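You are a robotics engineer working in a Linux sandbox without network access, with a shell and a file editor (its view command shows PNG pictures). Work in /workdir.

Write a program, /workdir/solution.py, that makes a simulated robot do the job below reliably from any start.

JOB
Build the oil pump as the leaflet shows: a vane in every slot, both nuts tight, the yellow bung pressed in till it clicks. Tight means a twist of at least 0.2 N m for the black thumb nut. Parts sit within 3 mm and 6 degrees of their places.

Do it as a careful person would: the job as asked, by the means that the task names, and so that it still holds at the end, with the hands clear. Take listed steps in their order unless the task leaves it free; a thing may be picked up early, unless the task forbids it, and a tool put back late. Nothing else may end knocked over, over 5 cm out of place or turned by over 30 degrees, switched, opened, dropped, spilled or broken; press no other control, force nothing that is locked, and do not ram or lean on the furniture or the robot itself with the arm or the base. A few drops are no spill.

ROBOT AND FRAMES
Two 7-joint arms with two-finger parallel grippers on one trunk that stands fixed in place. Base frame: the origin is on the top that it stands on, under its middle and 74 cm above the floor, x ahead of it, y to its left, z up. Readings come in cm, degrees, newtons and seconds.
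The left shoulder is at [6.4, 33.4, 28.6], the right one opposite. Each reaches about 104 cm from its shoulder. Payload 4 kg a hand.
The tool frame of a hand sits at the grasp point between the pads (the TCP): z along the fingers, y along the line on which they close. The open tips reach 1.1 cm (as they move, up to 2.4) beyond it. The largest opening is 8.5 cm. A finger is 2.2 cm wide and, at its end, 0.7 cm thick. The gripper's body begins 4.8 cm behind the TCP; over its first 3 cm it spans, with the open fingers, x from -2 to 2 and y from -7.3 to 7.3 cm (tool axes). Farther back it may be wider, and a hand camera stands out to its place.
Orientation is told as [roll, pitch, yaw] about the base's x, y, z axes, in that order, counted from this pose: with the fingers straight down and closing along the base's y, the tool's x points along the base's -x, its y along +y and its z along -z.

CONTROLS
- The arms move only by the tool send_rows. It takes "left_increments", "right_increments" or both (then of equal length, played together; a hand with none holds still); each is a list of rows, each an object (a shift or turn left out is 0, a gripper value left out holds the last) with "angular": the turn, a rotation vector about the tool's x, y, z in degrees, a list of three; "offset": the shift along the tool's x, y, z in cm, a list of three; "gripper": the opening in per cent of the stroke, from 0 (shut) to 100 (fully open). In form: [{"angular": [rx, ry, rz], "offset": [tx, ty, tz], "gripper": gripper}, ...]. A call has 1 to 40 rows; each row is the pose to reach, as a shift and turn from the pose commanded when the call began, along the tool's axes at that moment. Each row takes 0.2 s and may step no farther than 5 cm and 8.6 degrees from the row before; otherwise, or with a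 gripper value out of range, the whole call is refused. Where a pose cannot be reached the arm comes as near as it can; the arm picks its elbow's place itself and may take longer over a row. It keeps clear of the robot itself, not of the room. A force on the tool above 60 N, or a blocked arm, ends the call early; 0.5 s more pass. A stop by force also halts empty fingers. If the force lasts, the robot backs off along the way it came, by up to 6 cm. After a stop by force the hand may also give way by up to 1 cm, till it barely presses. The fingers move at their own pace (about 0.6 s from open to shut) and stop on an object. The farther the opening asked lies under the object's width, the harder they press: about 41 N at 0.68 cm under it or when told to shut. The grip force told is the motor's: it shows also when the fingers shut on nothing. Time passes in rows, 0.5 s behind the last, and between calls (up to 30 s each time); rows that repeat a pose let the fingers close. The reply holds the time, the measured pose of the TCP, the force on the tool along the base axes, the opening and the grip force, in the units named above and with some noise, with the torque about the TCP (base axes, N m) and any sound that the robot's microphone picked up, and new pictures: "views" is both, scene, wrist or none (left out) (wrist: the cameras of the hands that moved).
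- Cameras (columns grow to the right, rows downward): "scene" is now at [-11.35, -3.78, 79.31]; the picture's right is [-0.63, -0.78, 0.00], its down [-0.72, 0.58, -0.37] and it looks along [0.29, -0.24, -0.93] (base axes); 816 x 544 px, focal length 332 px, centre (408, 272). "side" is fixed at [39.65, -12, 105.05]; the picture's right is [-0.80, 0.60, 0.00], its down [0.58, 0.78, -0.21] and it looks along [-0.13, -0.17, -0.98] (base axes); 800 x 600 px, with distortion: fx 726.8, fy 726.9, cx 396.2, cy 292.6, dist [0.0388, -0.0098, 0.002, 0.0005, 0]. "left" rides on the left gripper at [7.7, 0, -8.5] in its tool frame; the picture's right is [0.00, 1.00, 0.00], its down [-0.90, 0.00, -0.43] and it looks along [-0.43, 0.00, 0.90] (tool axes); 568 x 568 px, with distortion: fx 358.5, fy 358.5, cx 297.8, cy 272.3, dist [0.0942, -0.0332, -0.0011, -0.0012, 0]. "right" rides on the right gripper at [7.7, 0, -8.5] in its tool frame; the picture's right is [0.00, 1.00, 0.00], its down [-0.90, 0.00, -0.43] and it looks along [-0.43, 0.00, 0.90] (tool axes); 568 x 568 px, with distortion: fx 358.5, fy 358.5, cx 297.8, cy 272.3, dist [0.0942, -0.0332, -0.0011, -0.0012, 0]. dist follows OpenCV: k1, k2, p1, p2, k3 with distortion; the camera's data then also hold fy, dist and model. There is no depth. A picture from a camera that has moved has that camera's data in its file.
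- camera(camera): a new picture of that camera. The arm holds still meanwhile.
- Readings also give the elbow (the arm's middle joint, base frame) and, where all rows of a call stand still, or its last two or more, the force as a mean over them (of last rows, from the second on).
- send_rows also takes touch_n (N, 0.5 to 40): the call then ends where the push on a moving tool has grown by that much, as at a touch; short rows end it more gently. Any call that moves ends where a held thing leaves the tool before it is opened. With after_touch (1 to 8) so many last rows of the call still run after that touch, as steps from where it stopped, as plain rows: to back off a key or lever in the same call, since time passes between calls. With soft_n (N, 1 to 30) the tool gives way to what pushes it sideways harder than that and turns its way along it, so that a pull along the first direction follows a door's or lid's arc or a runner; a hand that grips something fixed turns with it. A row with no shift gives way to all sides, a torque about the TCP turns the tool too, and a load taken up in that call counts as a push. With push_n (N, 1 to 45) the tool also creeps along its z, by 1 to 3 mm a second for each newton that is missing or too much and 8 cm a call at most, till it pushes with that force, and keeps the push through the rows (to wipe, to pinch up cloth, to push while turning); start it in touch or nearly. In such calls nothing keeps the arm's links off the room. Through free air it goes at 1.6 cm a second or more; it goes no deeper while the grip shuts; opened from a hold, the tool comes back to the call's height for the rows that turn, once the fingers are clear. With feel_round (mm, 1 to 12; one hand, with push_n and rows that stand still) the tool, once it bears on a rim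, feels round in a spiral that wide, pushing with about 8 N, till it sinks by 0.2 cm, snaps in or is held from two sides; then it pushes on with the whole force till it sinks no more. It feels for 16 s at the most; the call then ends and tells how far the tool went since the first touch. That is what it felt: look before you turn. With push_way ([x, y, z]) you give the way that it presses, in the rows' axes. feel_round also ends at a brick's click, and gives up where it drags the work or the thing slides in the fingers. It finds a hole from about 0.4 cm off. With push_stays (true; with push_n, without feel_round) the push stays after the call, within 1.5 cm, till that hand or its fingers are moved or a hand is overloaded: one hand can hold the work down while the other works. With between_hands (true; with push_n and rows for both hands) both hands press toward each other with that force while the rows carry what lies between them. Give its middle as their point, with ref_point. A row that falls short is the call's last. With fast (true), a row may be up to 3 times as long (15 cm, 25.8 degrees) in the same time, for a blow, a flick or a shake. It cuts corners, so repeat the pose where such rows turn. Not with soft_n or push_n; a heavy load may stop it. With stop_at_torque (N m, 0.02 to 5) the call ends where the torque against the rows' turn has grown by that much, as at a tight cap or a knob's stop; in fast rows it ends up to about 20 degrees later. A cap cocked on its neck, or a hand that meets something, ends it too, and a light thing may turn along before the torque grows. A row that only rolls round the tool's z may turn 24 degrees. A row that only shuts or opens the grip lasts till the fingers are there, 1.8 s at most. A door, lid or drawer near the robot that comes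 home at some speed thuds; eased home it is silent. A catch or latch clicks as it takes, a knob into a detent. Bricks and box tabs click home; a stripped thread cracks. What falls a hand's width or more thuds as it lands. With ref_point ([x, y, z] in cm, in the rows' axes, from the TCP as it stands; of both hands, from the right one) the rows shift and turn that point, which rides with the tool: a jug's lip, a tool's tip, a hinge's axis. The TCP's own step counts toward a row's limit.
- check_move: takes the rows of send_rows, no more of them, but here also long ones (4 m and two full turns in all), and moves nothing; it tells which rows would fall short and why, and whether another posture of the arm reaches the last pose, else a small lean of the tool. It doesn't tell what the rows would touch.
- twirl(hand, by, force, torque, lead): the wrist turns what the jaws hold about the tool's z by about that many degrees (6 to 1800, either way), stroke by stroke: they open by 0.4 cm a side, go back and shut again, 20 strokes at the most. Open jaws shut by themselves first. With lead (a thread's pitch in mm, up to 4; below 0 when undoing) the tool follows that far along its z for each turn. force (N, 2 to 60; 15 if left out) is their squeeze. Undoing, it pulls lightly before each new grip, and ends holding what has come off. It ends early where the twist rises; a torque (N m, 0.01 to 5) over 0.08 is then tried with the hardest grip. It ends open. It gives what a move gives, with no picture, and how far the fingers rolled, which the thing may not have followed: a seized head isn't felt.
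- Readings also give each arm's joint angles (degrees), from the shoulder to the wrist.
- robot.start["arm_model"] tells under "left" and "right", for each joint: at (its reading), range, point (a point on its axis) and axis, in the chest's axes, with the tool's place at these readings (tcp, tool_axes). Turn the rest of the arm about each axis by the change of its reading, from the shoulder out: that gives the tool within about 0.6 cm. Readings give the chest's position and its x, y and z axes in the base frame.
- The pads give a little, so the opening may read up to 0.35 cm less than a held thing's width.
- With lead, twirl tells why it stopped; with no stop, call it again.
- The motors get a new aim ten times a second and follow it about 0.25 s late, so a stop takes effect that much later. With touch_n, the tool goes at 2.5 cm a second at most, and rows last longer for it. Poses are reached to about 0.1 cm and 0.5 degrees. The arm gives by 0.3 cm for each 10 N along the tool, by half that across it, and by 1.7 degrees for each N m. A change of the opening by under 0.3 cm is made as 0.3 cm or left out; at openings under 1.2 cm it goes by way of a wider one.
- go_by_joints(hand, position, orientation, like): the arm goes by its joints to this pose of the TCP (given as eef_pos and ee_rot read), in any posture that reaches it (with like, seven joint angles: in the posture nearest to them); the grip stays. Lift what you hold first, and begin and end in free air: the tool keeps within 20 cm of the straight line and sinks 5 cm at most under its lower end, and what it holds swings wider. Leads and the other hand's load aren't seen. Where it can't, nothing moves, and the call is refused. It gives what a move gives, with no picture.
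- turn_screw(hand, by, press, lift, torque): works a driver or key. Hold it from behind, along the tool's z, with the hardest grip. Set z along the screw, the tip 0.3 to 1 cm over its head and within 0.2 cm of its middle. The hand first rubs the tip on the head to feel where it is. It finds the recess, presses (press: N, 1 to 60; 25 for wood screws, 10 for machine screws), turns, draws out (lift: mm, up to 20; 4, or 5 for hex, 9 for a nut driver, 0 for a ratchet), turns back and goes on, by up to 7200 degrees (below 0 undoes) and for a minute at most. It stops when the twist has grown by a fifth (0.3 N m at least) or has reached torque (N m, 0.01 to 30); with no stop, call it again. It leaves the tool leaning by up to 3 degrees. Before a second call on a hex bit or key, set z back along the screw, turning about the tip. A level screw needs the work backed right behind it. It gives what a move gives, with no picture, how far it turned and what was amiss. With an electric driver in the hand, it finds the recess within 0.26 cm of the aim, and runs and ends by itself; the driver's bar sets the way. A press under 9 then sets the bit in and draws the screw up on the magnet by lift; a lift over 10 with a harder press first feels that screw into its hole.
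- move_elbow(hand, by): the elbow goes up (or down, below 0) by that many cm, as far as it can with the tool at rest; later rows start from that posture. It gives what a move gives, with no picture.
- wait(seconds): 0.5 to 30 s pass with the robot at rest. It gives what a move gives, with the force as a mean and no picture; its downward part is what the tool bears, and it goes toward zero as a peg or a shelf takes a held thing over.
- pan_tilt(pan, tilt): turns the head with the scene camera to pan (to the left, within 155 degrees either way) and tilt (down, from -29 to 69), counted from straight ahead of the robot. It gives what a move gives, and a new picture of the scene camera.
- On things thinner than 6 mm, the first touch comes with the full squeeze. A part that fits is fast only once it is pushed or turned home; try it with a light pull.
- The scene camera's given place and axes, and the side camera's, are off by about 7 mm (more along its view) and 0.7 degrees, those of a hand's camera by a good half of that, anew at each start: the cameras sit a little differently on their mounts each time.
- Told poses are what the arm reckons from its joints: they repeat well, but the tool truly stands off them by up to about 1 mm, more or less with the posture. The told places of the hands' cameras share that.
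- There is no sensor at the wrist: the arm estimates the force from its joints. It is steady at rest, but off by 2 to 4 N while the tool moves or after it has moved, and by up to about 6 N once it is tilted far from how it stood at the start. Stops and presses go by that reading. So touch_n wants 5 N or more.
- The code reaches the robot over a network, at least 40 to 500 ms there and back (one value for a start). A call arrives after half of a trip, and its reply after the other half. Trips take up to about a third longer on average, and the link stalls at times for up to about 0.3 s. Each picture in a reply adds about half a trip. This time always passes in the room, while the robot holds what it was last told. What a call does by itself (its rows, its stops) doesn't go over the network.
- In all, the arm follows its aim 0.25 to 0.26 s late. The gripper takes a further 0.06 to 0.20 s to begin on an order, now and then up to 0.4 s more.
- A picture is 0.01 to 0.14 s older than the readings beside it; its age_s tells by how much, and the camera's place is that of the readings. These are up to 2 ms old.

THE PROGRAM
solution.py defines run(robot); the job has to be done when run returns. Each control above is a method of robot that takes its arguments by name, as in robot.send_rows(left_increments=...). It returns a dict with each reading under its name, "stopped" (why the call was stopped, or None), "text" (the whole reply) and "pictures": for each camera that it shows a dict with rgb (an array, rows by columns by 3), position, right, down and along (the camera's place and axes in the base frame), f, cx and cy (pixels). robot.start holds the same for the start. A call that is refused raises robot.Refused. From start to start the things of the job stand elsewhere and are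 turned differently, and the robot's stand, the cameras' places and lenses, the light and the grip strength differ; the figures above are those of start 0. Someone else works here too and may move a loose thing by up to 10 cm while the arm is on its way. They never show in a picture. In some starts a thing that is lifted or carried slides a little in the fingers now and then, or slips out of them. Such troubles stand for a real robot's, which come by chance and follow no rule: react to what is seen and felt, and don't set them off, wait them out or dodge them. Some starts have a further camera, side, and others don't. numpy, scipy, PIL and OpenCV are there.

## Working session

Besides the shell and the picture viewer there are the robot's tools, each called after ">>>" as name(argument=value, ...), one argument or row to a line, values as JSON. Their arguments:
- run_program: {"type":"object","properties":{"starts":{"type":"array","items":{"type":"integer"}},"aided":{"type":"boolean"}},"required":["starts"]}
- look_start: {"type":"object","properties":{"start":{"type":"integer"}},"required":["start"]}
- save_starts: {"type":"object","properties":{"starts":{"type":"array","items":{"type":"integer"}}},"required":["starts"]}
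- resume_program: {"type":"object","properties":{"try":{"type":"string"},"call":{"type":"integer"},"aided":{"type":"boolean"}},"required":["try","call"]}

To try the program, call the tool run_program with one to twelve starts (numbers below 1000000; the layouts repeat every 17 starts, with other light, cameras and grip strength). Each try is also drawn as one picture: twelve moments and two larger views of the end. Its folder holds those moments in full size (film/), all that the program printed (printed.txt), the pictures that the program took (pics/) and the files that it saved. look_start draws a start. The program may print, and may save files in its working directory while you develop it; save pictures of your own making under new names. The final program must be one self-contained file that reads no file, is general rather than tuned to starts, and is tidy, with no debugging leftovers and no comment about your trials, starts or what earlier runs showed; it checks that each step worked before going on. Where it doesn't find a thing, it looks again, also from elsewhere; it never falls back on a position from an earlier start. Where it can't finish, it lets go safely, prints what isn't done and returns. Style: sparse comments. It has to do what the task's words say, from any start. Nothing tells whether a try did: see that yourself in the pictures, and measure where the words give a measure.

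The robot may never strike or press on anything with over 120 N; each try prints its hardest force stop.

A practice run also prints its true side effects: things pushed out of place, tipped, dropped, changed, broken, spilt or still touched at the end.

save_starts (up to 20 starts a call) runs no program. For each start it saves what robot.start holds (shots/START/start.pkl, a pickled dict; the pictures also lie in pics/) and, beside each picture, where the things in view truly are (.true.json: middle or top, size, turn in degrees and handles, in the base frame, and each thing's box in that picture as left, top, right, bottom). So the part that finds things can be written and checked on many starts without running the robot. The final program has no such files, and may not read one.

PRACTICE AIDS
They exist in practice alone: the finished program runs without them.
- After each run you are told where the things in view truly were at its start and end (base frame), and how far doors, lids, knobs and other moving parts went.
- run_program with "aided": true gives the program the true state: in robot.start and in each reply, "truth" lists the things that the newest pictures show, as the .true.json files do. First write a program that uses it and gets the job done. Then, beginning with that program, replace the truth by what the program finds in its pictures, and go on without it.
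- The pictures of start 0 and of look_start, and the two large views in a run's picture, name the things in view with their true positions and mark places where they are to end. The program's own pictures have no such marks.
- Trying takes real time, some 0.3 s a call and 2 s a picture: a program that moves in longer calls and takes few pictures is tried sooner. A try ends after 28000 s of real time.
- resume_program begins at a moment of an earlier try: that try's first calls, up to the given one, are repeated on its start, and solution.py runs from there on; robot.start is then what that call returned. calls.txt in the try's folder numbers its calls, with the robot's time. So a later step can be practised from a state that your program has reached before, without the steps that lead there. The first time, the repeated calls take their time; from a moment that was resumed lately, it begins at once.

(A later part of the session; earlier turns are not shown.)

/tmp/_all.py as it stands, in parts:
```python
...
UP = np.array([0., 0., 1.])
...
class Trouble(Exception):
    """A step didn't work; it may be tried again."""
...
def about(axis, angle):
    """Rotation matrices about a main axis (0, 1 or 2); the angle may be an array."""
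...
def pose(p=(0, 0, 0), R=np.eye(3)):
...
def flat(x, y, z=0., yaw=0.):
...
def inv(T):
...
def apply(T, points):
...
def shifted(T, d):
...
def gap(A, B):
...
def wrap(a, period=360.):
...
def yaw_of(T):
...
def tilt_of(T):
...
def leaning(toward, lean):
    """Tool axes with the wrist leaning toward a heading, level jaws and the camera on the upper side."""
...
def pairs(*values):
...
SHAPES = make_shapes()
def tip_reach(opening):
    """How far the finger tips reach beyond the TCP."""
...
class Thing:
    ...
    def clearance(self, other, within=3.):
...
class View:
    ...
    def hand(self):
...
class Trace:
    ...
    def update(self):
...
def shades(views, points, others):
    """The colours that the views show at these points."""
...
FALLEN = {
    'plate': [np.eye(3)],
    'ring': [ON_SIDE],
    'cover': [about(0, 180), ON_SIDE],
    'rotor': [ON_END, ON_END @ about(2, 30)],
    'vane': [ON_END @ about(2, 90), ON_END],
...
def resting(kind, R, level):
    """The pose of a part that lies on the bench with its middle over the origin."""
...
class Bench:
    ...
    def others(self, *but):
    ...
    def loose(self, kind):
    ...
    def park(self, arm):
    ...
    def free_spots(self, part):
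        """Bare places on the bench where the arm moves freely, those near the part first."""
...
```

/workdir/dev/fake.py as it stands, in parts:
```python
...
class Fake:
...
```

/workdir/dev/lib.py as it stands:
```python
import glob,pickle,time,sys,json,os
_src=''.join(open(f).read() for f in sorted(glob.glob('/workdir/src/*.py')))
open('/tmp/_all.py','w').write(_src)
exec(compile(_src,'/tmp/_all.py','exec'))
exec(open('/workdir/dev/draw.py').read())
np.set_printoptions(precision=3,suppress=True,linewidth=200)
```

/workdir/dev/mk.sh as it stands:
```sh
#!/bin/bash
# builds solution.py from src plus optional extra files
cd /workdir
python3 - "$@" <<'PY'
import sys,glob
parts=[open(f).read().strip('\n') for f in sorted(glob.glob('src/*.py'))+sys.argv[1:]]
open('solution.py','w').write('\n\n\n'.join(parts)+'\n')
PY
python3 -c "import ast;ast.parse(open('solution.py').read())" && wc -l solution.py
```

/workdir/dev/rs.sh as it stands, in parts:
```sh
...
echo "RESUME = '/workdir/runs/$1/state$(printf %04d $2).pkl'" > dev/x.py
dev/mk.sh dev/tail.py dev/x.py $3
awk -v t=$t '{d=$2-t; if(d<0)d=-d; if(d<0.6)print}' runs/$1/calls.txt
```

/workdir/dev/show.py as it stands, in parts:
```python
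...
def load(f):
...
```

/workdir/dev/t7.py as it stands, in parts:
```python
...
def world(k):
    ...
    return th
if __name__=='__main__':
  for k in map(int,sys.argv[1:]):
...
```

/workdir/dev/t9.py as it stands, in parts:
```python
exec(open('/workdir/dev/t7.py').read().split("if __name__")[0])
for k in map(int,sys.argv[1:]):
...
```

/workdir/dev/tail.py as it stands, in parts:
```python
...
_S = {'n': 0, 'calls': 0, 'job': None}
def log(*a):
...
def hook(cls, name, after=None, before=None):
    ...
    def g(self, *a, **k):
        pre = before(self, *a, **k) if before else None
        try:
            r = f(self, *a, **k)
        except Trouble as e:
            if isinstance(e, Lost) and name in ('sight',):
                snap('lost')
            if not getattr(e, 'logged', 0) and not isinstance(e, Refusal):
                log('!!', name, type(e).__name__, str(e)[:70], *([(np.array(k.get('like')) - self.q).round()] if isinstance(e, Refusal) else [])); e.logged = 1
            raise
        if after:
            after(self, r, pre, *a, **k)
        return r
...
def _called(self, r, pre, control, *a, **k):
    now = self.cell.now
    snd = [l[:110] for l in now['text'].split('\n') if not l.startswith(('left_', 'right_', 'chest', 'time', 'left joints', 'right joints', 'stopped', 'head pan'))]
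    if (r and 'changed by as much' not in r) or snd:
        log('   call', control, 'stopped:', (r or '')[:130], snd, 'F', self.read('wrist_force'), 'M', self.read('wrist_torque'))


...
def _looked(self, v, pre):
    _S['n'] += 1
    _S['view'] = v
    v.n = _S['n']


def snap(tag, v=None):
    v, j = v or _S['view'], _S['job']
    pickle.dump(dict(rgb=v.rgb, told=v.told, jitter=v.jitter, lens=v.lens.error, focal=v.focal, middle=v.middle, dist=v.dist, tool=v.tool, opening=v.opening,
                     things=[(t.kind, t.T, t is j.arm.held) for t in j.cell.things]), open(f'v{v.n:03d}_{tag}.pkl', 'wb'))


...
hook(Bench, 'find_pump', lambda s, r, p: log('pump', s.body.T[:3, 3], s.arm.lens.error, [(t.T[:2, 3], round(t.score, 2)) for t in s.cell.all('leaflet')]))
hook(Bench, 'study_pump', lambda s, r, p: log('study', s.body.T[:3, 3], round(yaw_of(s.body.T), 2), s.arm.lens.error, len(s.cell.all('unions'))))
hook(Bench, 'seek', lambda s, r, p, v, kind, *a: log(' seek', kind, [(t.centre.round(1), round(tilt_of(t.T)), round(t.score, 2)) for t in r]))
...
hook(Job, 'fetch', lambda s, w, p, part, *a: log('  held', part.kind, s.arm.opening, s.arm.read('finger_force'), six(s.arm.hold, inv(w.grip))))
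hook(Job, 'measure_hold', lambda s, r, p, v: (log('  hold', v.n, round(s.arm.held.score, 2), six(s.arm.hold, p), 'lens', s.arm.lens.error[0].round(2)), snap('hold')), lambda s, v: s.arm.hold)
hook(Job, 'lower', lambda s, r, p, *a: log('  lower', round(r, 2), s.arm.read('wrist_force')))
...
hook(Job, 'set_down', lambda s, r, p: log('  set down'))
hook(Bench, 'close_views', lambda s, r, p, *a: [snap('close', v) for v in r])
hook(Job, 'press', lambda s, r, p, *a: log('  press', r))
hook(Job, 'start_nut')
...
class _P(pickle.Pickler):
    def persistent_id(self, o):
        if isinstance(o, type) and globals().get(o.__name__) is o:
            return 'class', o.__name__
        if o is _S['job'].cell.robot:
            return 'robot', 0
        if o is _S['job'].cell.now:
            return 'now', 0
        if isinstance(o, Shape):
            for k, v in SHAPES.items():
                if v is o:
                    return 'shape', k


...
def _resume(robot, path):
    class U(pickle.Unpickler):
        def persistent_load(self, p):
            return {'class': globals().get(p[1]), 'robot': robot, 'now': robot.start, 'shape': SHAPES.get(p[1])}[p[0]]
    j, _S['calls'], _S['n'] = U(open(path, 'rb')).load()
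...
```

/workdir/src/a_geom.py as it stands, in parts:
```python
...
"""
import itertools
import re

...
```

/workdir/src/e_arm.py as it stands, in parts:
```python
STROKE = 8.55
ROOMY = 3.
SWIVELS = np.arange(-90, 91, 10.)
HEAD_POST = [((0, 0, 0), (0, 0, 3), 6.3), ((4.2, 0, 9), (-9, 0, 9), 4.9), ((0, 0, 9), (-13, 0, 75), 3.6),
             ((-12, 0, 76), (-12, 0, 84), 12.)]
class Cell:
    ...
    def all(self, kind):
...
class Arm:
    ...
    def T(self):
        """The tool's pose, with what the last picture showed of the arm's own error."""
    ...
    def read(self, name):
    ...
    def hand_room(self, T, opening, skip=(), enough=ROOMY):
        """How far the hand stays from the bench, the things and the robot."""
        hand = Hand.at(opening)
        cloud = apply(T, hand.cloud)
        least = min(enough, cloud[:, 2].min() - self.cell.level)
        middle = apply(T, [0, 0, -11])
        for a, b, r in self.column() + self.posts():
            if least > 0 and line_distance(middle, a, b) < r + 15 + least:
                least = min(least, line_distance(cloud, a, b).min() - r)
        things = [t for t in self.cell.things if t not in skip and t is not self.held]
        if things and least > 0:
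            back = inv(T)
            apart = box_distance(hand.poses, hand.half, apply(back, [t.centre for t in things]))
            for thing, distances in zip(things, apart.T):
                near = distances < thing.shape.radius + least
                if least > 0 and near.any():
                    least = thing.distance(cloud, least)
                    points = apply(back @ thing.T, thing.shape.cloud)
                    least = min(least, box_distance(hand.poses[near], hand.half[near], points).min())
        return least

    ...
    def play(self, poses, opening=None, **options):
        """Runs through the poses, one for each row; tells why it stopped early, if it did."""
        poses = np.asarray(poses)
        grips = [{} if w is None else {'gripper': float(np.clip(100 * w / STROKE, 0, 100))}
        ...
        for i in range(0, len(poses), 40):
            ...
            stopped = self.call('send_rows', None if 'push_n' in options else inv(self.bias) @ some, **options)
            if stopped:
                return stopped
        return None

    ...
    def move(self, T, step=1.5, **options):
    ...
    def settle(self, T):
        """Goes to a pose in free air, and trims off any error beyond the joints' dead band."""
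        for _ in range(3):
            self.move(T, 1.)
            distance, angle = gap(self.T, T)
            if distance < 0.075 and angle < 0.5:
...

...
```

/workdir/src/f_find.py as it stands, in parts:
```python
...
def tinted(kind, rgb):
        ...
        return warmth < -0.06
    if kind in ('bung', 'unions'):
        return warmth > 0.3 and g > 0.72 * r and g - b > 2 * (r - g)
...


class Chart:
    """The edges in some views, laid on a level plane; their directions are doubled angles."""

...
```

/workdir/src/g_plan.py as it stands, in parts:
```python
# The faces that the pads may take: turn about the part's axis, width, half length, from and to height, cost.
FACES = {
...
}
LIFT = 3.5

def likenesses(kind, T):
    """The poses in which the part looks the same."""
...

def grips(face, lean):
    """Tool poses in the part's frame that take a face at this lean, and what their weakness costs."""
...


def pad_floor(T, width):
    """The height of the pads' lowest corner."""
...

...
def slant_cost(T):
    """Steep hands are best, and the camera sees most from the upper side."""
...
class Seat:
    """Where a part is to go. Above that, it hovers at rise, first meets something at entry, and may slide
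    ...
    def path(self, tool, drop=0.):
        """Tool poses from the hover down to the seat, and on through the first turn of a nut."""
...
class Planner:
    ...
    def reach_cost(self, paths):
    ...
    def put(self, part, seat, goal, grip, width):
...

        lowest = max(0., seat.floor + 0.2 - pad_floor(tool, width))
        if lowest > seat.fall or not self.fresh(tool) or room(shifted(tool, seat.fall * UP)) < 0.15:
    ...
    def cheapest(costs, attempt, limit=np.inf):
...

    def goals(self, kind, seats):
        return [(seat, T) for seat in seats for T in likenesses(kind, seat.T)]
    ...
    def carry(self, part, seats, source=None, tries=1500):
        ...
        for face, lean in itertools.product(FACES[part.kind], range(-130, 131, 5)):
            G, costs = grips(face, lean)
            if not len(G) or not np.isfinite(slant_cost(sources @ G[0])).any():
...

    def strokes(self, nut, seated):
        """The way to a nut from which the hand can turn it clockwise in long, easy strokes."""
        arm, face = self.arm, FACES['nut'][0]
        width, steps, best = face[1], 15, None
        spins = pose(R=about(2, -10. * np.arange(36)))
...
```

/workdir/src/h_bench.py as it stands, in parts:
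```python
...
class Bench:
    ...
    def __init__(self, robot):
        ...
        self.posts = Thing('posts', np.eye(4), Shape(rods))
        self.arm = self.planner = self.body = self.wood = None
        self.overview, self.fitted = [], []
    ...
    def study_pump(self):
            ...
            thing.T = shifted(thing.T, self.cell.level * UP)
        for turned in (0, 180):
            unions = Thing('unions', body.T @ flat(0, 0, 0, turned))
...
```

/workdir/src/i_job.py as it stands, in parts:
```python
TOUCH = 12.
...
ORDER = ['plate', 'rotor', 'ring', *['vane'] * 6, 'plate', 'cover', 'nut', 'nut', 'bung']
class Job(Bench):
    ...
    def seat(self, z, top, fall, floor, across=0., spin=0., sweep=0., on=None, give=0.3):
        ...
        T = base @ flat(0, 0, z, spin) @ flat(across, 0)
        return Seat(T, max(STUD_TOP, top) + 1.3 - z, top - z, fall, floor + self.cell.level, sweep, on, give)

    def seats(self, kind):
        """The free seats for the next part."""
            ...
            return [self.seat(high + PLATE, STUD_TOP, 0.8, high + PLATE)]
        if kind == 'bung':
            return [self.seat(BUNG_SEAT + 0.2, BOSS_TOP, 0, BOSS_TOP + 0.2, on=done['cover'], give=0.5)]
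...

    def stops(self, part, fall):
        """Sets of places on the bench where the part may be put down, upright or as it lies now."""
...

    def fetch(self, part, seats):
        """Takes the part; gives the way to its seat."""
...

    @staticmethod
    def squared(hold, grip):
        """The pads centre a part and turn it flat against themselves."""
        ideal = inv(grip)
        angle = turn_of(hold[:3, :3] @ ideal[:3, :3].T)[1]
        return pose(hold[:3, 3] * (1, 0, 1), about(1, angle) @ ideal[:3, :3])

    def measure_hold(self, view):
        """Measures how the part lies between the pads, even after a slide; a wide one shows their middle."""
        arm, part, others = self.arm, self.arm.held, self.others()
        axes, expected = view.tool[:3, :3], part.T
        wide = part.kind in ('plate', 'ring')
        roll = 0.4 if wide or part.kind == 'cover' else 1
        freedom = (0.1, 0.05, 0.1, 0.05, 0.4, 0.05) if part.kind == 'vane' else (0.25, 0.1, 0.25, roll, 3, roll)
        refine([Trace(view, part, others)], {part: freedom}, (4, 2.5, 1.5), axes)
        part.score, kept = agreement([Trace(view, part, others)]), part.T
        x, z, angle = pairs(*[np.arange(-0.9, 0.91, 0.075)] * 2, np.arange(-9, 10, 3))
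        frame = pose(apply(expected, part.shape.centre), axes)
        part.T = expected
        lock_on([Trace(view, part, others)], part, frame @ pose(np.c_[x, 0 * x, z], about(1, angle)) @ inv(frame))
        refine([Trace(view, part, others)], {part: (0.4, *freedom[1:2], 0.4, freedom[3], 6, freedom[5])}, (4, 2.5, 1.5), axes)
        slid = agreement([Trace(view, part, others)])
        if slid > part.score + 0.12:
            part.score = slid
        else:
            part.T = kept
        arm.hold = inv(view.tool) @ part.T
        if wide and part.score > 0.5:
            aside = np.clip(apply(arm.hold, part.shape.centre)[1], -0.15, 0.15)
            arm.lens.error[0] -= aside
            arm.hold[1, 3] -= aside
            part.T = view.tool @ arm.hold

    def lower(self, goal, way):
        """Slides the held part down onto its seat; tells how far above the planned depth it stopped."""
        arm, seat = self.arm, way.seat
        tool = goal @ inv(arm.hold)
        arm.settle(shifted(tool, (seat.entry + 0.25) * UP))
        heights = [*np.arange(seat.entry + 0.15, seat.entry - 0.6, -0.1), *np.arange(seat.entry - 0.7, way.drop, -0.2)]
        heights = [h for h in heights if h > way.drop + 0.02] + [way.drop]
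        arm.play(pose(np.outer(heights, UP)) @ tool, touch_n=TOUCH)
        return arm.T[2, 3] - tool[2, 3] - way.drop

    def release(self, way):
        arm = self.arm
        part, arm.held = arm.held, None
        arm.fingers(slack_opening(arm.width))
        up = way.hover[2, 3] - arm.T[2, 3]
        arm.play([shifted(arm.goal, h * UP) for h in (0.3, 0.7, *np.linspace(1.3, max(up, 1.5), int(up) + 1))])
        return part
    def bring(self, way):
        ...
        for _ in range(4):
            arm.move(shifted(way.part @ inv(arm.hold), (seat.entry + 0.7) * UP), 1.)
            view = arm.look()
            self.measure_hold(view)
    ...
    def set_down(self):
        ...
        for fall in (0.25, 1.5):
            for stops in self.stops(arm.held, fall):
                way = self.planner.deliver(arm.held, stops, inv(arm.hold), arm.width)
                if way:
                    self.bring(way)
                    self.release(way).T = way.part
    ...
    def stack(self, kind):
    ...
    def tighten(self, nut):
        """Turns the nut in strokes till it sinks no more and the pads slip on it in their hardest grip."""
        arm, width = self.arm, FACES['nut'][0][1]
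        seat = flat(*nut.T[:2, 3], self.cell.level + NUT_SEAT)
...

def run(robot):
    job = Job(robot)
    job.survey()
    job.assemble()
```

```bash
cd /workdir && python3 - <<'EOF'
s=open('src/g_plan.py').read()
a=s.index("# The faces"); b=s.index("LIFT = 3.5")
s='''class Face:
    """Two opposite faces that the pads may take, across the y axis of a frame in the part."""

    def __init__(self, width, half, low, high, cost=0., spin=0., frame=np.eye(4), crude=False):
        self.width, self.half, self.low, self.high, self.cost = width, half, low, high, cost
        self.frame, self.crude = frame @ flat(0, 0, 0, spin), crude

    def grips(self, lean):
        """Tool poses in the part's frame at this lean, and what their weakness costs."""
        R = leaning(0, lean)
        u, h = pairs(np.linspace(-self.half, self.half, 15), np.linspace(self.low, self.high, 17))
        tu, th = pairs(np.arange(-2.1, 2.2, 0.3), np.arange(self.low - 1.2, self.high + 1.3, 0.15))
        if self.crude:
            tu, th = pairs(np.arange(-2.1, 2.2, 0.15), np.arange(self.low - 1.2, self.high + 1.3, 0.15))
        du, dh = u - tu[:, None], h - th[:, None]
        across, along = du * R[0, 0] + dh * R[2, 0], du * R[0, 2] + dh * R[2, 2]
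        on = (abs(across) < 1.02) & (along < -0.05) & (along > -3)
        n = np.maximum(on.sum(1), 1)
        mu, mh = on @ u / n, on @ h / n
        spread = np.sqrt(np.maximum(on @ (u * u + h * h) / n - mu ** 2 - mh ** 2, 1e-6))
        good = (spread > 0.16) & (abs(mu) < 1.5) & (on.any(1))
        tips = np.c_[tu, 0 * tu, th][good]
        cost = self.cost + 0.7 / spread + 1.2 * mu ** 2 + 0.3 * (on * across).sum(1) ** 2 / n ** 2
        return self.frame @ pose(tips - tip_reach(self.width) * R[:, 2], R), cost[good]


def flange_faces(low, high):
    return [Face(5.4, 2.1, low, high)] + [Face(6.84, 0.3, low, high, 1, spin, crude=True) for spin in (-35.8, 35.8)]


def end_faces(length, half, high):
    return Face(length, half, -high, high, 2, frame=pose([0, 0, length / 2], about(0, 90)), crude=True)


FACES = {
    'plate': flange_faces(0, 0.6),
    'ring': flange_faces(0, 2.4),
    'cover': flange_faces(0.15, 1.15),
    'rotor': [Face(4., 0.3, 0, 2.4, spin=30), Face(3.96, 0.1, 0, 2.4, 0.5), end_faces(2.4, 1.5, 1.5)],
    'vane': [Face(0.5, 0.53, 0, 2.3), Face(1.06, 0.25, 0, 2.3, spin=90, crude=True), end_faces(2.3, 0.53, 0.25)],
    'nut': [Face(2.58, 0.1, 0.5, 1.5), end_faces(1.5, 0.6, 0.6)],
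    'bung': [Face(2., 0.1, 1, 2), end_faces(2., 0.3, 0.3)],
}
'''+s[b:]
a=s.index("def grips(face"); b=s.index("def pad_floor")
s=s[:a]+s[b:]
s=s.replace("        if self.crude:\n            tu, th = pairs(np.arange(-2.1, 2.2, 0.15), np.arange(self.low - 1.2, self.high + 1.3, 0.15))\n","")
a=s.index("    def goals("); b=s.index("    def strokes(")
s=s[:a]+'''    @staticmethod
    def goals(kind, seats):
        return [(seat, T) for seat in seats for T in (likenesses(kind, seat.T) if seat.entry else [seat.T])]

    def deliver(self, part, seats, grip, width):
        """The best seat for a part that is in the hand."""
        goals = self.goals(part.kind, seats)
        costs = self.reach_cost(np.array([seat.path(T @ grip) for seat, T in goals]))
        return self.cheapest(costs, lambda i: self.put(part, *goals[i], grip, width))

    def options(self, part, sources, goals):
        """The grips that the arm may bring to both ends of a carry, with a lower bound of the cost, best first."""
        options, on_pump = [], goals[0][0].entry > 0
        for face, lean in itertools.product(FACES[part.kind], range(-180, 180, 5)):
            if face.crude and on_pump:
                continue
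            G, costs = face.grips(lean)
            if not len(G) or not np.isfinite(slant_cost(sources @ G[0])).any():
                continue
            usual = G[costs.argmin()]
            at_goal = self.reach_cost(np.array([seat.path(T @ usual) for seat, T in goals]))
            if not np.isfinite(at_goal).any():
                continue
            at_source = self.reach_cost(np.stack([shifted(sources @ usual, LIFT * UP), sources @ usual], 1))
            seat, goal = goals[at_goal.argmin()]
            drop = np.maximum(seat.floor - pad_floor(goal @ G, face.width), 0)
            above = pad_floor(sources[at_source.argmin()] @ G, face.width) - self.arm.cell.level
            bound = costs + 1.2 * drop + 3 * np.maximum(0.55 - above - GRAZE, 0) + at_source.min() + at_goal.min()
            options += [(bound[i], costs[i], G[i], face.width, at_source, at_goal)
                        for i in np.flatnonzero((above > 0.16 - GRAZE) & (drop <= seat.fall) & np.isfinite(bound))]
        return sorted(options, key=lambda option: option[0])

    def carry(self, part, seats, source=None, tries=1500):
        """The best grip that suits both the part's place and one of the seats, with the ways at both ends."""
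        sources, goals = likenesses(part.kind, part.T if source is None else source), self.goals(part.kind, seats)
        best = None
        for n, (bound, cost, grip, width, at_source, at_goal) in enumerate(self.options(part, sources, goals)[:tries]):
            limit = best.cost if best else np.inf
            if bound > limit - 0.3 - n / 200:
                break
            take = self.cheapest(at_source, lambda i: self.take(part, sources[i], grip, width), limit - cost - at_goal.min())
            put = take and self.cheapest(at_goal, lambda i: self.put(part, *goals[i], grip, width), limit - cost - take.cost)
            if put:
                best = take
                vars(best).update(cost=cost + take.cost + put.cost, grip=grip, width=width, put=put)
        return best

'''+s[b:]
s=s.replace("lowest = max(0., seat.floor + 0.2 - pad_floor(tool, width))","lowest = max(0., seat.floor - pad_floor(tool, width))")
s=s.replace("width, steps, best = face[1], 15, None","width, steps, best = face.width, 15, None").replace("G, costs = grips(face, lean)","G, costs = face.grips(lean)")
open('src/g_plan.py','w').write(s)
s=open('src/e_arm.py').read()
s=s.replace("ROOMY = 3.\n","ROOMY = 3.\nGRAZE = 0.15\n").replace("least = min(enough, cloud[:, 2].min() - self.cell.level)","least = min(enough, cloud[:, 2].min() - self.cell.level + GRAZE)")
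open('src/e_arm.py','w').write(s)
s=open('src/i_job.py').read()
s=s.replace("fall, floor + self.cell.level, sweep","fall, floor + self.cell.level + 0.2, sweep").replace("FACES['nut'][0][1]","FACES['nut'][0].width")
a=s.index("    def stops(self"); b=s.index("    def fetch(")
s=s[:a]+'''    def stops(self, part, rests, fall=0.25):
        """Places on the bench where the part may be put down, turned in one of these ways."""
        level = self.cell.level
        return [Seat(flat(*spot[:2], 0, yaw) @ resting(part.kind, R, level), LIFT, 0, fall, level + 0.02)
                for spot in self.free_spots(part) for R in rests for yaw in range(0, 360, 30)]

    def plan(self, part, seats):
        """A carry to one of the seats or, where no grip suits both ends, to a better place on the bench."""
        way = self.planner.carry(part, seats)
        if way:
            return way
        stops = self.stops(part, [np.eye(3)])
        for _ in range(8):
            way = stops and self.planner.carry(part, stops)
            if not way:
                break
            if self.planner.carry(part, seats, way.put.part, 400):
                return way
            stops.remove(way.put.seat)
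        stops = self.stops(part, FALLEN[part.kind])
        way = stops and self.planner.carry(part, stops)
        if not way:
            raise Trouble(f'no way to grip the {part.kind}')
        return way

'''+s[b:]
s=s.replace('''            for stops in self.stops(arm.held, fall):
                way = self.planner.deliver(arm.held, stops, inv(arm.hold), arm.width)
                if way:
''','''            for rests in ([np.eye(3)], FALLEN[arm.held.kind]):
                stops = self.stops(arm.held, rests, fall)
                way = stops and self.planner.deliver(arm.held, stops, inv(arm.hold), arm.width)
                if way:
''')
open('src/i_job.py','w').write(s)
EOF
cat > dev/t11.py <<'EOF'
# coverage of the planner: whole layouts ("L k...") or random drops ("D kind n k...")
exec(open('/workdir/dev/t7.py').read().split("if __name__")[0])
def setup(k):
    f=Fake(k);j=Job(f);cell=j.cell;cell.things=world(k);j.body=cell.all('body')[0]
    j.arm,far=cell.arms if j.body.T[1,3]>0 else cell.arms[::-1]
    j.park(far);j.planner=Planner(j.arm);j.wood=np.ones(3)
    globals()['shades']=lambda v,p,o:np.ones((len(p),3))
    return j
def chain(j,part,seats):
    out=[];t0=time.time()
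    for _ in range(4):
        try:w=j.plan(part,seats)
        except Trouble: return None,'+'.join(out)+f'NONE {time.time()-t0:.0f}s'
        out.append(f'w{w.width:.1f}c{w.cost:.0f}');part.T=w.put.part
        if w.put.seat in seats: return w,'+'.join(out)+f' {time.time()-t0:.0f}s'
    return None,'+'.join(out)+'LOOP'
def advance(j,upto):
    for kind in ORDER[:upto]:
        if j.loose(kind): p=j.loose(kind)[0]
        else: p=Thing(kind,np.eye(4));j.cell.things.append(p)
        p.T=j.seats(kind)[0].T;j.fitted.append(p)
if __name__=='__main__':
  if sys.argv[1]=='L':
    for k in map(int,sys.argv[2:]):
        j=setup(k);out=[]
        for kind in ORDER:
            if not j.loose(kind): advance1=Thing(kind,j.seats(kind)[0].T);j.fitted.append(advance1);j.cell.things.append(advance1);continue
            part=j.loose(kind)[0];at=part.T[:2,3].copy();seats=j.seats(kind);w,msg=chain(j,part,seats)
            if not w: part.T=seats[0].T
            if not w or '+' in msg or w.cost>7: out.append(f'{kind} {at} {msg}')
            j.fitted.append(part)
        print(k,'; '.join(out),flush=True)
  else:
    kind,n=sys.argv[2],int(sys.argv[3]);tot=bad=0
    for k in map(int,sys.argv[4:]):
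        rng=np.random.default_rng(k);j=setup(k);advance(j,ORDER.index(kind))
        if not j.loose(kind): continue
        part=j.loose(kind)[0];src=[t.centre for t in j.loose(kind)];seats=j.seats(kind);out=[]
        for i in range(n):
            R=([np.eye(3)]+FALLEN[kind])[rng.choice(len(FALLEN[kind])+1,p=np.r_[.5,np.ones(len(FALLEN[kind]))/len(FALLEN[kind])*.5])]
            while True:
                s=rng.uniform();p=src[rng.integers(len(src))]*(1-s)+j.body.centre*s+rng.normal(0,4,3)
                part.T=flat(*p[:2],0,rng.uniform(0,360))@resting(kind,R,0)
                if min(part.clearance(t) for t in j.others(part))>0.02: break
            near=min(j.others(part),key=part.clearance);c=part.clearance(near);T0=part.T
            w,msg=chain(j,part,seats);tot+=1;bad+=not w
            if not w or '-v' in os.environ.get('V',''): print(k,T0[:2,3],'tilt',round(tilt_of(T0)),'h',round(SHAPES[kind].corners.dot(T0[2,:3]).max()+T0[2,3],1),near.kind,round(c,1),'foot',round(np.linalg.norm(T0[:3,3]-j.arm.foot)),msg,flush=True)
    print('failed',bad,'of',tot)
EOF
(timeout 560 python3 dev/t11.py L 0 1 2 3 4 5 6 7 8 > /tmp/a.txt 2>&1 &  timeout 560 python3 dev/t11.py L 9 10 11 12 13 14 15 16 > /tmp/b.txt 2>&1; wait); cat /tmp/a.txt /tmp/b.txt
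```

```text
0 bung [-4.9 -6.4] NONE 8s
1 cover [  8.6 -45.1] NONE 4s
2 
3 
4 
5 
6 cover [ 9.1 43.1] w5.4c11 1s
7 
8 
9 
10 
11 
12 
13 
14 
15 
16 cover [  5.3 -16.6] w6.8c5+w5.4c5 1s; bung [ 27.  -13.1] w2.0c6+w2.0c5 4s
```

```bash
cd /workdir && ls shots/1/pics; python3 - <<'EOF'
import cv2,numpy as np,json,glob
ims=[]
for k in (0,1):
    im=cv2.imread(f'shots/{k}/pics/000_scene.png');ims.append(im)
    for f in glob.glob(f'shots/{k}/pics/*.true.json'):
        print(k,f[-15:],[(t['name'],t['centre'],t['yaw'],t.get('tilt')) for t in json.load(open(f))['things'] if t['name'] in(('priming bung','pen pot','pump leaflet') if k==0 else ('pump cover',))])
cv2.imwrite('t.png',np.hstack(ims))
EOF
(timeout 500 python3 dev/t11.py D vane 25 3 > /tmp/a.txt 2>&1 &  timeout 500 python3 dev/t11.py D vane 25 14 4 > /tmp/b.txt 2>&1; wait); cat /tmp/a.txt /tmp/b.txt
```

```text
000_left.json
000_left.png
000_left.true.json
000_right.json
000_right.png
000_right.true.json
000_scene.json
000_scene.png
000_scene.true.json
000_side.json
000_side.png
000_side.true.json
0 _side.true.json [('priming bung', [-4.9, -6.4, 1.0], -148.0, 0)]
0 scene.true.json [('priming bung', [-4.9, -6.4, 1.0], -148.0, 0)]
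0 right.true.json [('priming bung', [-4.9, -6.4, 1.0], -148.0, 0)]
0 _left.true.json [('priming bung', [-4.9, -6.4, 1.0], -148.0, 0)]
1 _side.true.json [('pump cover', [8.6, -45.1, 0.9], -57.0, 0)]
1 scene.true.json [('pump cover', [8.6, -45.1, 0.9], -57.0, 0)]
1 right.true.json [('pump cover', [8.6, -45.1, 0.9], -57.0, 0)]
1 _left.true.json [('pump cover', [8.6, -45.1, 0.9], -57.0, 0)]
3 [17.1 42.8] tilt 90 h 0.5 body 0.7 foot 15 w1.1c6+w1.1c2+w1.1c2+w1.1c2LOOP
3 [ 8.  38.8] tilt 90 h 0.5 posts 0.8 foot 6 NONE 2s
3 [12.5 33.7] tilt 0 h 2.3 posts 1.4 foot 7 NONE 2s
3 [19.5 40.8] tilt 90 h 0.5 body 2.5 foot 16 w1.1c6+w1.1c2+w1.1c2+w1.1c2LOOP
3 [11.7 32.1] tilt 0 h 2.3 posts 0.5 foot 6 NONE 2s
3 [10.5 38.5] tilt 0 h 2.3 posts 1.6 foot 7 NONE 2s
3 [13.4 51.9] tilt 90 h 0.5 body 0.3 foot 20 NONE 2s
3 [20.8 34. ] tilt 90 h 0.5 rack 1.8 foot 15 w1.1c6+w1.1c2+w1.1c2+w1.1c2LOOP
failed 8 of 25
14 [ 25.7 -15.2] tilt 90 h 0.5 rack 2.4 foot 27 w1.1c3+w1.1c2+w1.1c2+w1.1c2LOOP
14 [ 10.2 -25.5] tilt 90 h 0.5 bung 2.3 foot 9 w1.1c8+w1.1c2+w1.1c2+w1.1c2LOOP
14 [ 23.3 -20. ] tilt 90 h 0.5 rack 2.0 foot 22 w1.1c4+w1.1c2+w1.1c2+w1.1c2LOOP
14 [  9.7 -28.6] tilt 0 h 2.3 posts 0.4 foot 6 NONE 2s
14 [  9.1 -20. ] tilt 90 h 0.5 rack 2.2 foot 13 w1.1c7+w1.1c2+w1.1c2+w1.1c2LOOP
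14 [  6.7 -18.6] tilt 90 h 0.5 rack 2.3 foot 14 w1.1c6+w1.1c2+w1.1c2+w1.1c2LOOP
14 [ 13.8 -17.7] tilt 90 h 0.5 rack 0.6 foot 17 w1.1c5+w1.1c2+w1.1c2+w1.1c2LOOP
4 [ 13.3 -35.9] tilt 90 h 0.5 posts 0.7 foot 8 NONE 2s
4 [ 10.8 -32.1] tilt 90 h 1.1 posts 0.1 foot 5 NONE 2s
4 [ 12.2 -28.3] tilt 90 h 0.5 rack 0.6 foot 8 NONE 1s
4 [ 11.9 -33.4] tilt 90 h 0.5 posts 0.6 foot 6 NONE 2s
4 [ 22.5 -36.8] tilt 90 h 0.5 body 2.3 foot 17 w1.1c5+w1.1c2+w1.1c2+w1.1c2LOOP
4 [ 19.8 -36.1] tilt 90 h 0.5 body 0.5 foot 14 w1.1c8+w1.1c2+w1.1c2+w1.1c2LOOP
4 [ 10.8 -41.5] tilt 0 h 2.3 body 0.9 foot 10 NONE 3s
4 [ 15.8 -27.1] tilt 90 h 0.5 rack 0.4 foot 11 NONE 1s
failed 15 of 50
```

View /workdir/t.png

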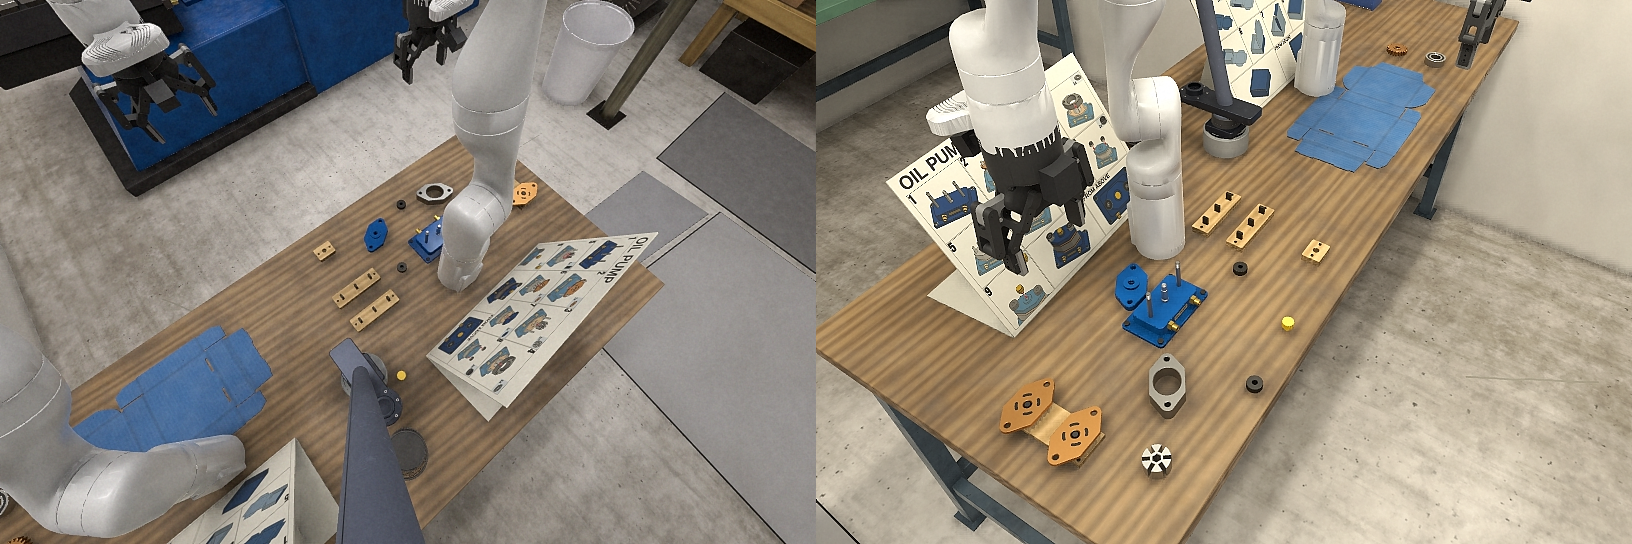

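```bash
cd /workdir && python3 - <<'EOF'
s=open('src/g_plan.py').read()
a=s.index("class Face"); b=s.index("def flange_faces")
s='''class Face:
    """Two opposite faces that the pads may take, across the y axis of a frame in the part.

    A crude one only serves to move the part on the bench; under a ledged one there is no room for the pads.
    """

    def __init__(self, width, half, low, high, cost=0., spin=0., frame=np.eye(4), crude=False, ledged=False):
        self.width, self.half, self.low, self.high, self.cost = width, half, low, high, cost
        self.frame, self.crude, self.ledged = frame @ flat(0, 0, 0, spin), crude, ledged
        self.grips = functools.cache(self.grips)

    def grips(self, lean):
        """Tool poses in the part's frame at this lean, and what their weakness costs."""
        R = leaning(0, lean)
        u, h = pairs(np.linspace(-self.half, self.half, 15), np.linspace(self.low, self.high, 17))
        tu, th = pairs(np.arange(-2.1, 2.2, 0.1 if self.width == 1.06 else 0.3),
                       np.arange(self.low - 1.2, self.high + 1.3, min(0.15, (self.high - self.low) / 5)))
        du, dh = u - tu[:, None], h - th[:, None]
        across, along = du * R[0, 0] + dh * R[2, 0], du * R[0, 2] + dh * R[2, 2]
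        on = (abs(across) < 1.05) & (along < -0.03) & (along > -3)
        n = np.maximum(on.sum(1), 1)
        mu, mh = on @ u / n, on @ h / n
        spread = np.sqrt(np.maximum(on @ (u * u + h * h) / n - mu ** 2 - mh ** 2, 1e-6))
        good = (spread > (0.09 if self.ledged else 0.16)) & (abs(mu) < 1.5) & on.any(1)
        if self.ledged:
            good &= th - 1.1 * abs(R[2, 0]) > self.low + 0.03
        tips = np.c_[tu, 0 * tu, th][good]
        cost = self.cost + 0.7 / spread + 1.2 * mu ** 2 + 0.3 * (on * across).sum(1) ** 2 / n ** 2
        return self.frame @ pose(tips - tip_reach(self.width) * R[:, 2], R), cost[good]


'''+s[b:]
s=s.replace("'cover': flange_faces(0.15, 1.15),","'cover': flange_faces(0.15, 1.15) + [Face(2.78, 0.1, 1.32, 1.7, 0, a, crude=True, ledged=True) for a in range(0, 180, 15)],")
open('src/g_plan.py','w').write(s)
s=open('src/a_geom.py').read()
s=s.replace("import itertools\n","import functools\nimport itertools\n")
open('src/a_geom.py','w').write(s)
s=open('dev/t11.py').read()
s=s.replace("if min(part.clearance(t) for t in j.others(part))>0.02: break","if min(part.clearance(t) for t in j.others(part))>0.02 and np.linalg.norm(part.T[:3,3]-j.arm.foot)>9: break")
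s=s.replace("        except Trouble: return None,'+'.join(out)+f'NONE {time.time()-t0:.0f}s'","""        except Trouble:
            other,=[a for a in j.cell.arms if a is not j.arm];j.park(j.arm);t1=time.time()
            st=j.stops(part,[np.eye(3)] if tilt_of(part.T)<30 else FALLEN[part.kind]);w=Planner(other).carry(part,st)
            return None,'+'.join(out)+f'NONE {t1-t0:.0f}s other: {w and (round(w.cost,1),w.width,w.put.part[:2,3])}'""")
open('dev/t11.py','w').write(s)
EOF
(timeout 500 python3 dev/t11.py D vane 30 3 1 > /tmp/a.txt 2>&1 &  (timeout 500 python3 dev/t11.py L 0 1; timeout 500 python3 dev/t11.py D vane 30 14 4) > /tmp/b.txt 2>&1; wait); cat /tmp/a.txt /tmp/b.txt
```

```text
1 [ 11.7 -42.7] tilt 0 h 2.3 body 0.1 foot 11 NONE 4s other: None
1 [ 16.2 -15.9] tilt 90 h 0.5 rack 0.1 foot 20 NONE 1s other: None
1 [ 21.3 -39.8] tilt 90 h 0.5 body 0.1 foot 17 NONE 1s other: None
failed 3 of 60
0 bung [-4.9 -6.4] NONE 5s other: (np.float64(7.1), 2.0, array([9.8, 2.8]))
1 cover [  8.6 -45.1] w2.8c11+w5.4c2 4s
14 [  7.2 -13.6] tilt 90 h 0.5 rack 0.2 foot 19 NONE 1s other: (np.float64(6.9), 1.06, array([25.4, -5.2]))
14 [ 11.6 -18.2] tilt 90 h 0.5 rack 0.4 foot 16 NONE 1s other: (np.float64(6.5), 1.06, array([ 25.1, -15.5]))
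4 [ 16.3 -38.4] tilt 90 h 0.5 body 0.6 foot 12 NONE 1s other: None
4 [  9.7 -46.5] tilt 90 h 1.1 body 1.3 foot 14 NONE 3s other: None
4 [ 14.3 -37.2] tilt 90 h 0.5 body 1.7 foot 9 NONE 1s other: None
failed 5 of 60
```

```bash
cd /workdir && python3 - <<'EOF'
s=open('src/h_bench.py').read()
a=s.index("        for turned in (0, 180):"); b=s.index("        self.wood =")
s=s[:a]+'''        sides = [Thing('unions', body.T @ flat(0, 0, 0, turned)) for turned in (0, 180)]
        self.cell.things.append(max(sides, key=lambda t: brassiness(shades(views, apply(t.T, t.shape.spots), self.others()))))
'''+s[b:]
open('src/h_bench.py','w').write(s)
s=open('src/f_find.py').read()
s=s.replace("if kind in ('bung', 'unions'):","if kind == 'bung':")
s=s.replace("class Chart:",'''def brassiness(colours):
    r, g, b = colours.T
    return ((2 * g - r - b) / (r + 20)).sum() / (len(r) + 1)


class Chart:''')
open('src/f_find.py','w').write(s)

s=open('src/e_arm.py').read()
s=s.replace("""            self.move(T, 1.)
            distance, angle""","""            if self.move(T, 0.5, touch_n=20.):
                raise Trouble('the hand met something')
            distance, angle""")
open('src/e_arm.py','w').write(s)

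s=open('src/i_job.py').read()
s=s.replace("if slid > part.score + 0.12:","if slid > part.score + 0.12 and part.kind != 'vane':")
a=s.index("    def lower("); b=s.index("    def release(")
s=s[:a]+'''    def lower(self, goal, way):
        """Slides the held part down onto its seat; tells how far above the planned depth it stopped."""
        arm, seat = self.arm, way.seat
        tool = goal @ inv(arm.hold)
        arm.settle(shifted(tool, (seat.entry + 0.25) * UP))
        heights = [*np.arange(seat.entry + 0.15, seat.entry - 0.6, -0.1), *np.arange(seat.entry - 0.7, way.drop, -0.2)]
        short = np.inf
        for _ in range(4):
            left = [h for h in heights if way.drop + 0.02 < h < arm.goal[2, 3] - tool[2, 3]] + [way.drop]
            stopped = arm.play(pose(np.outer(left, UP)) @ tool, touch_n=TOUCH)
            before, short = short, arm.T[2, 3] - tool[2, 3] - way.drop
            if not stopped or short < seat.give or short > before - 0.15:
                break
        return short

'''+s[b:]
s=s.replace("            arm.move(shifted(way.part @ inv(arm.hold), (seat.entry + 0.7) * UP), 1.)\n","            arm.move(shifted(way.part @ inv(arm.hold), (seat.entry + 0.7) * UP), 0.5, touch_n=20.)\n")
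s=s.replace("""        if stopped:
            arm.move(path[0])
            self.planner.shunned""","""        if stopped and gap(arm.T, tool)[0] > 0.25:
            arm.move(path[0])
            self.planner.shunned""")
open('src/i_job.py','w').write(s)

s=open('dev/tail.py').read()
s=s.replace("'stopped', 'head pan'))]","'stopped', 'head pan', 'stops so far'))]")
s=s.replace("            if isinstance(e, Lost) and name in ('sight',):\n                snap('lost')\n","            if isinstance(e, Lost) and name == 'call':\n                log('   lost at', e.part.centre, a[0], self.opening, self.cell.now['stopped'], [l for l in self.cell.now['text'].split('\\n') if l.startswith('heard')])\n")
s=s.replace("""'lens', s.arm.lens.error[0].round(2)), snap('hold'))""","""truly(s.arm.held)), snap('hold'))""")
s=s.replace("def snap(tag","""def truly(part):
    t = _S.get('truth')
    if not t:
        return ''
    t = [x for x in (t['things'] if isinstance(t, dict) else t) if part.kind in x['name']]
    x = min(t, key=lambda x: np.linalg.norm(x['centre'] - part.centre), default=None)
    return f"TRUE {x['centre'] - part.centre} tilt {x.get('tilt')} vs {tilt_of(part.T):.0f} yaw {wrap(x['yaw'] - yaw_of(part.T), 90):.0f}" if x else 'TRUE none'


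def snap(tag""")
s=s.replace("things=[(t.kind,","truth=_S.get('truth') if v is _S['view'] else v.truth, things=[(t.kind,").replace("    v.n = _S['n']\n","    v.n = _S['n']\n    v.truth = _S.get('truth')\n")
s=s.replace("""def run(robot):
    try:""","""def run(robot):
    camera = robot.camera

    def kept(**k):
        r = camera(**k)
        _S['truth'] = r.get('truth')
        return r
    robot.camera = kept
    try:""")
s=s.replace("hook(Bench, 'close_views', lambda s, r, p, *a: [snap('close', v) for v in r])","hook(Bench, 'close_views', lambda s, r, p, *a: [snap('close', v) for v in r])\nhook(Bench, 'sweep', lambda s, r, p, *a: s.body and [snap('sweep', v) for v in r])")
s=s.replace("len(s.cell.all('unions'))","s.cell.all('unions')[0].centre")
s=s.replace("        if o is _S['job'].cell.robot:","        if isinstance(o, Face):\n            return 'none', 0\n        if o is _S['job'].cell.robot:").replace("'robot': robot,","'none': None, 'robot': robot,")
open('dev/tail.py','w').write(s)
EOF
dev/mk.sh dev/tail.py
```

```text
2158 solution.py
```

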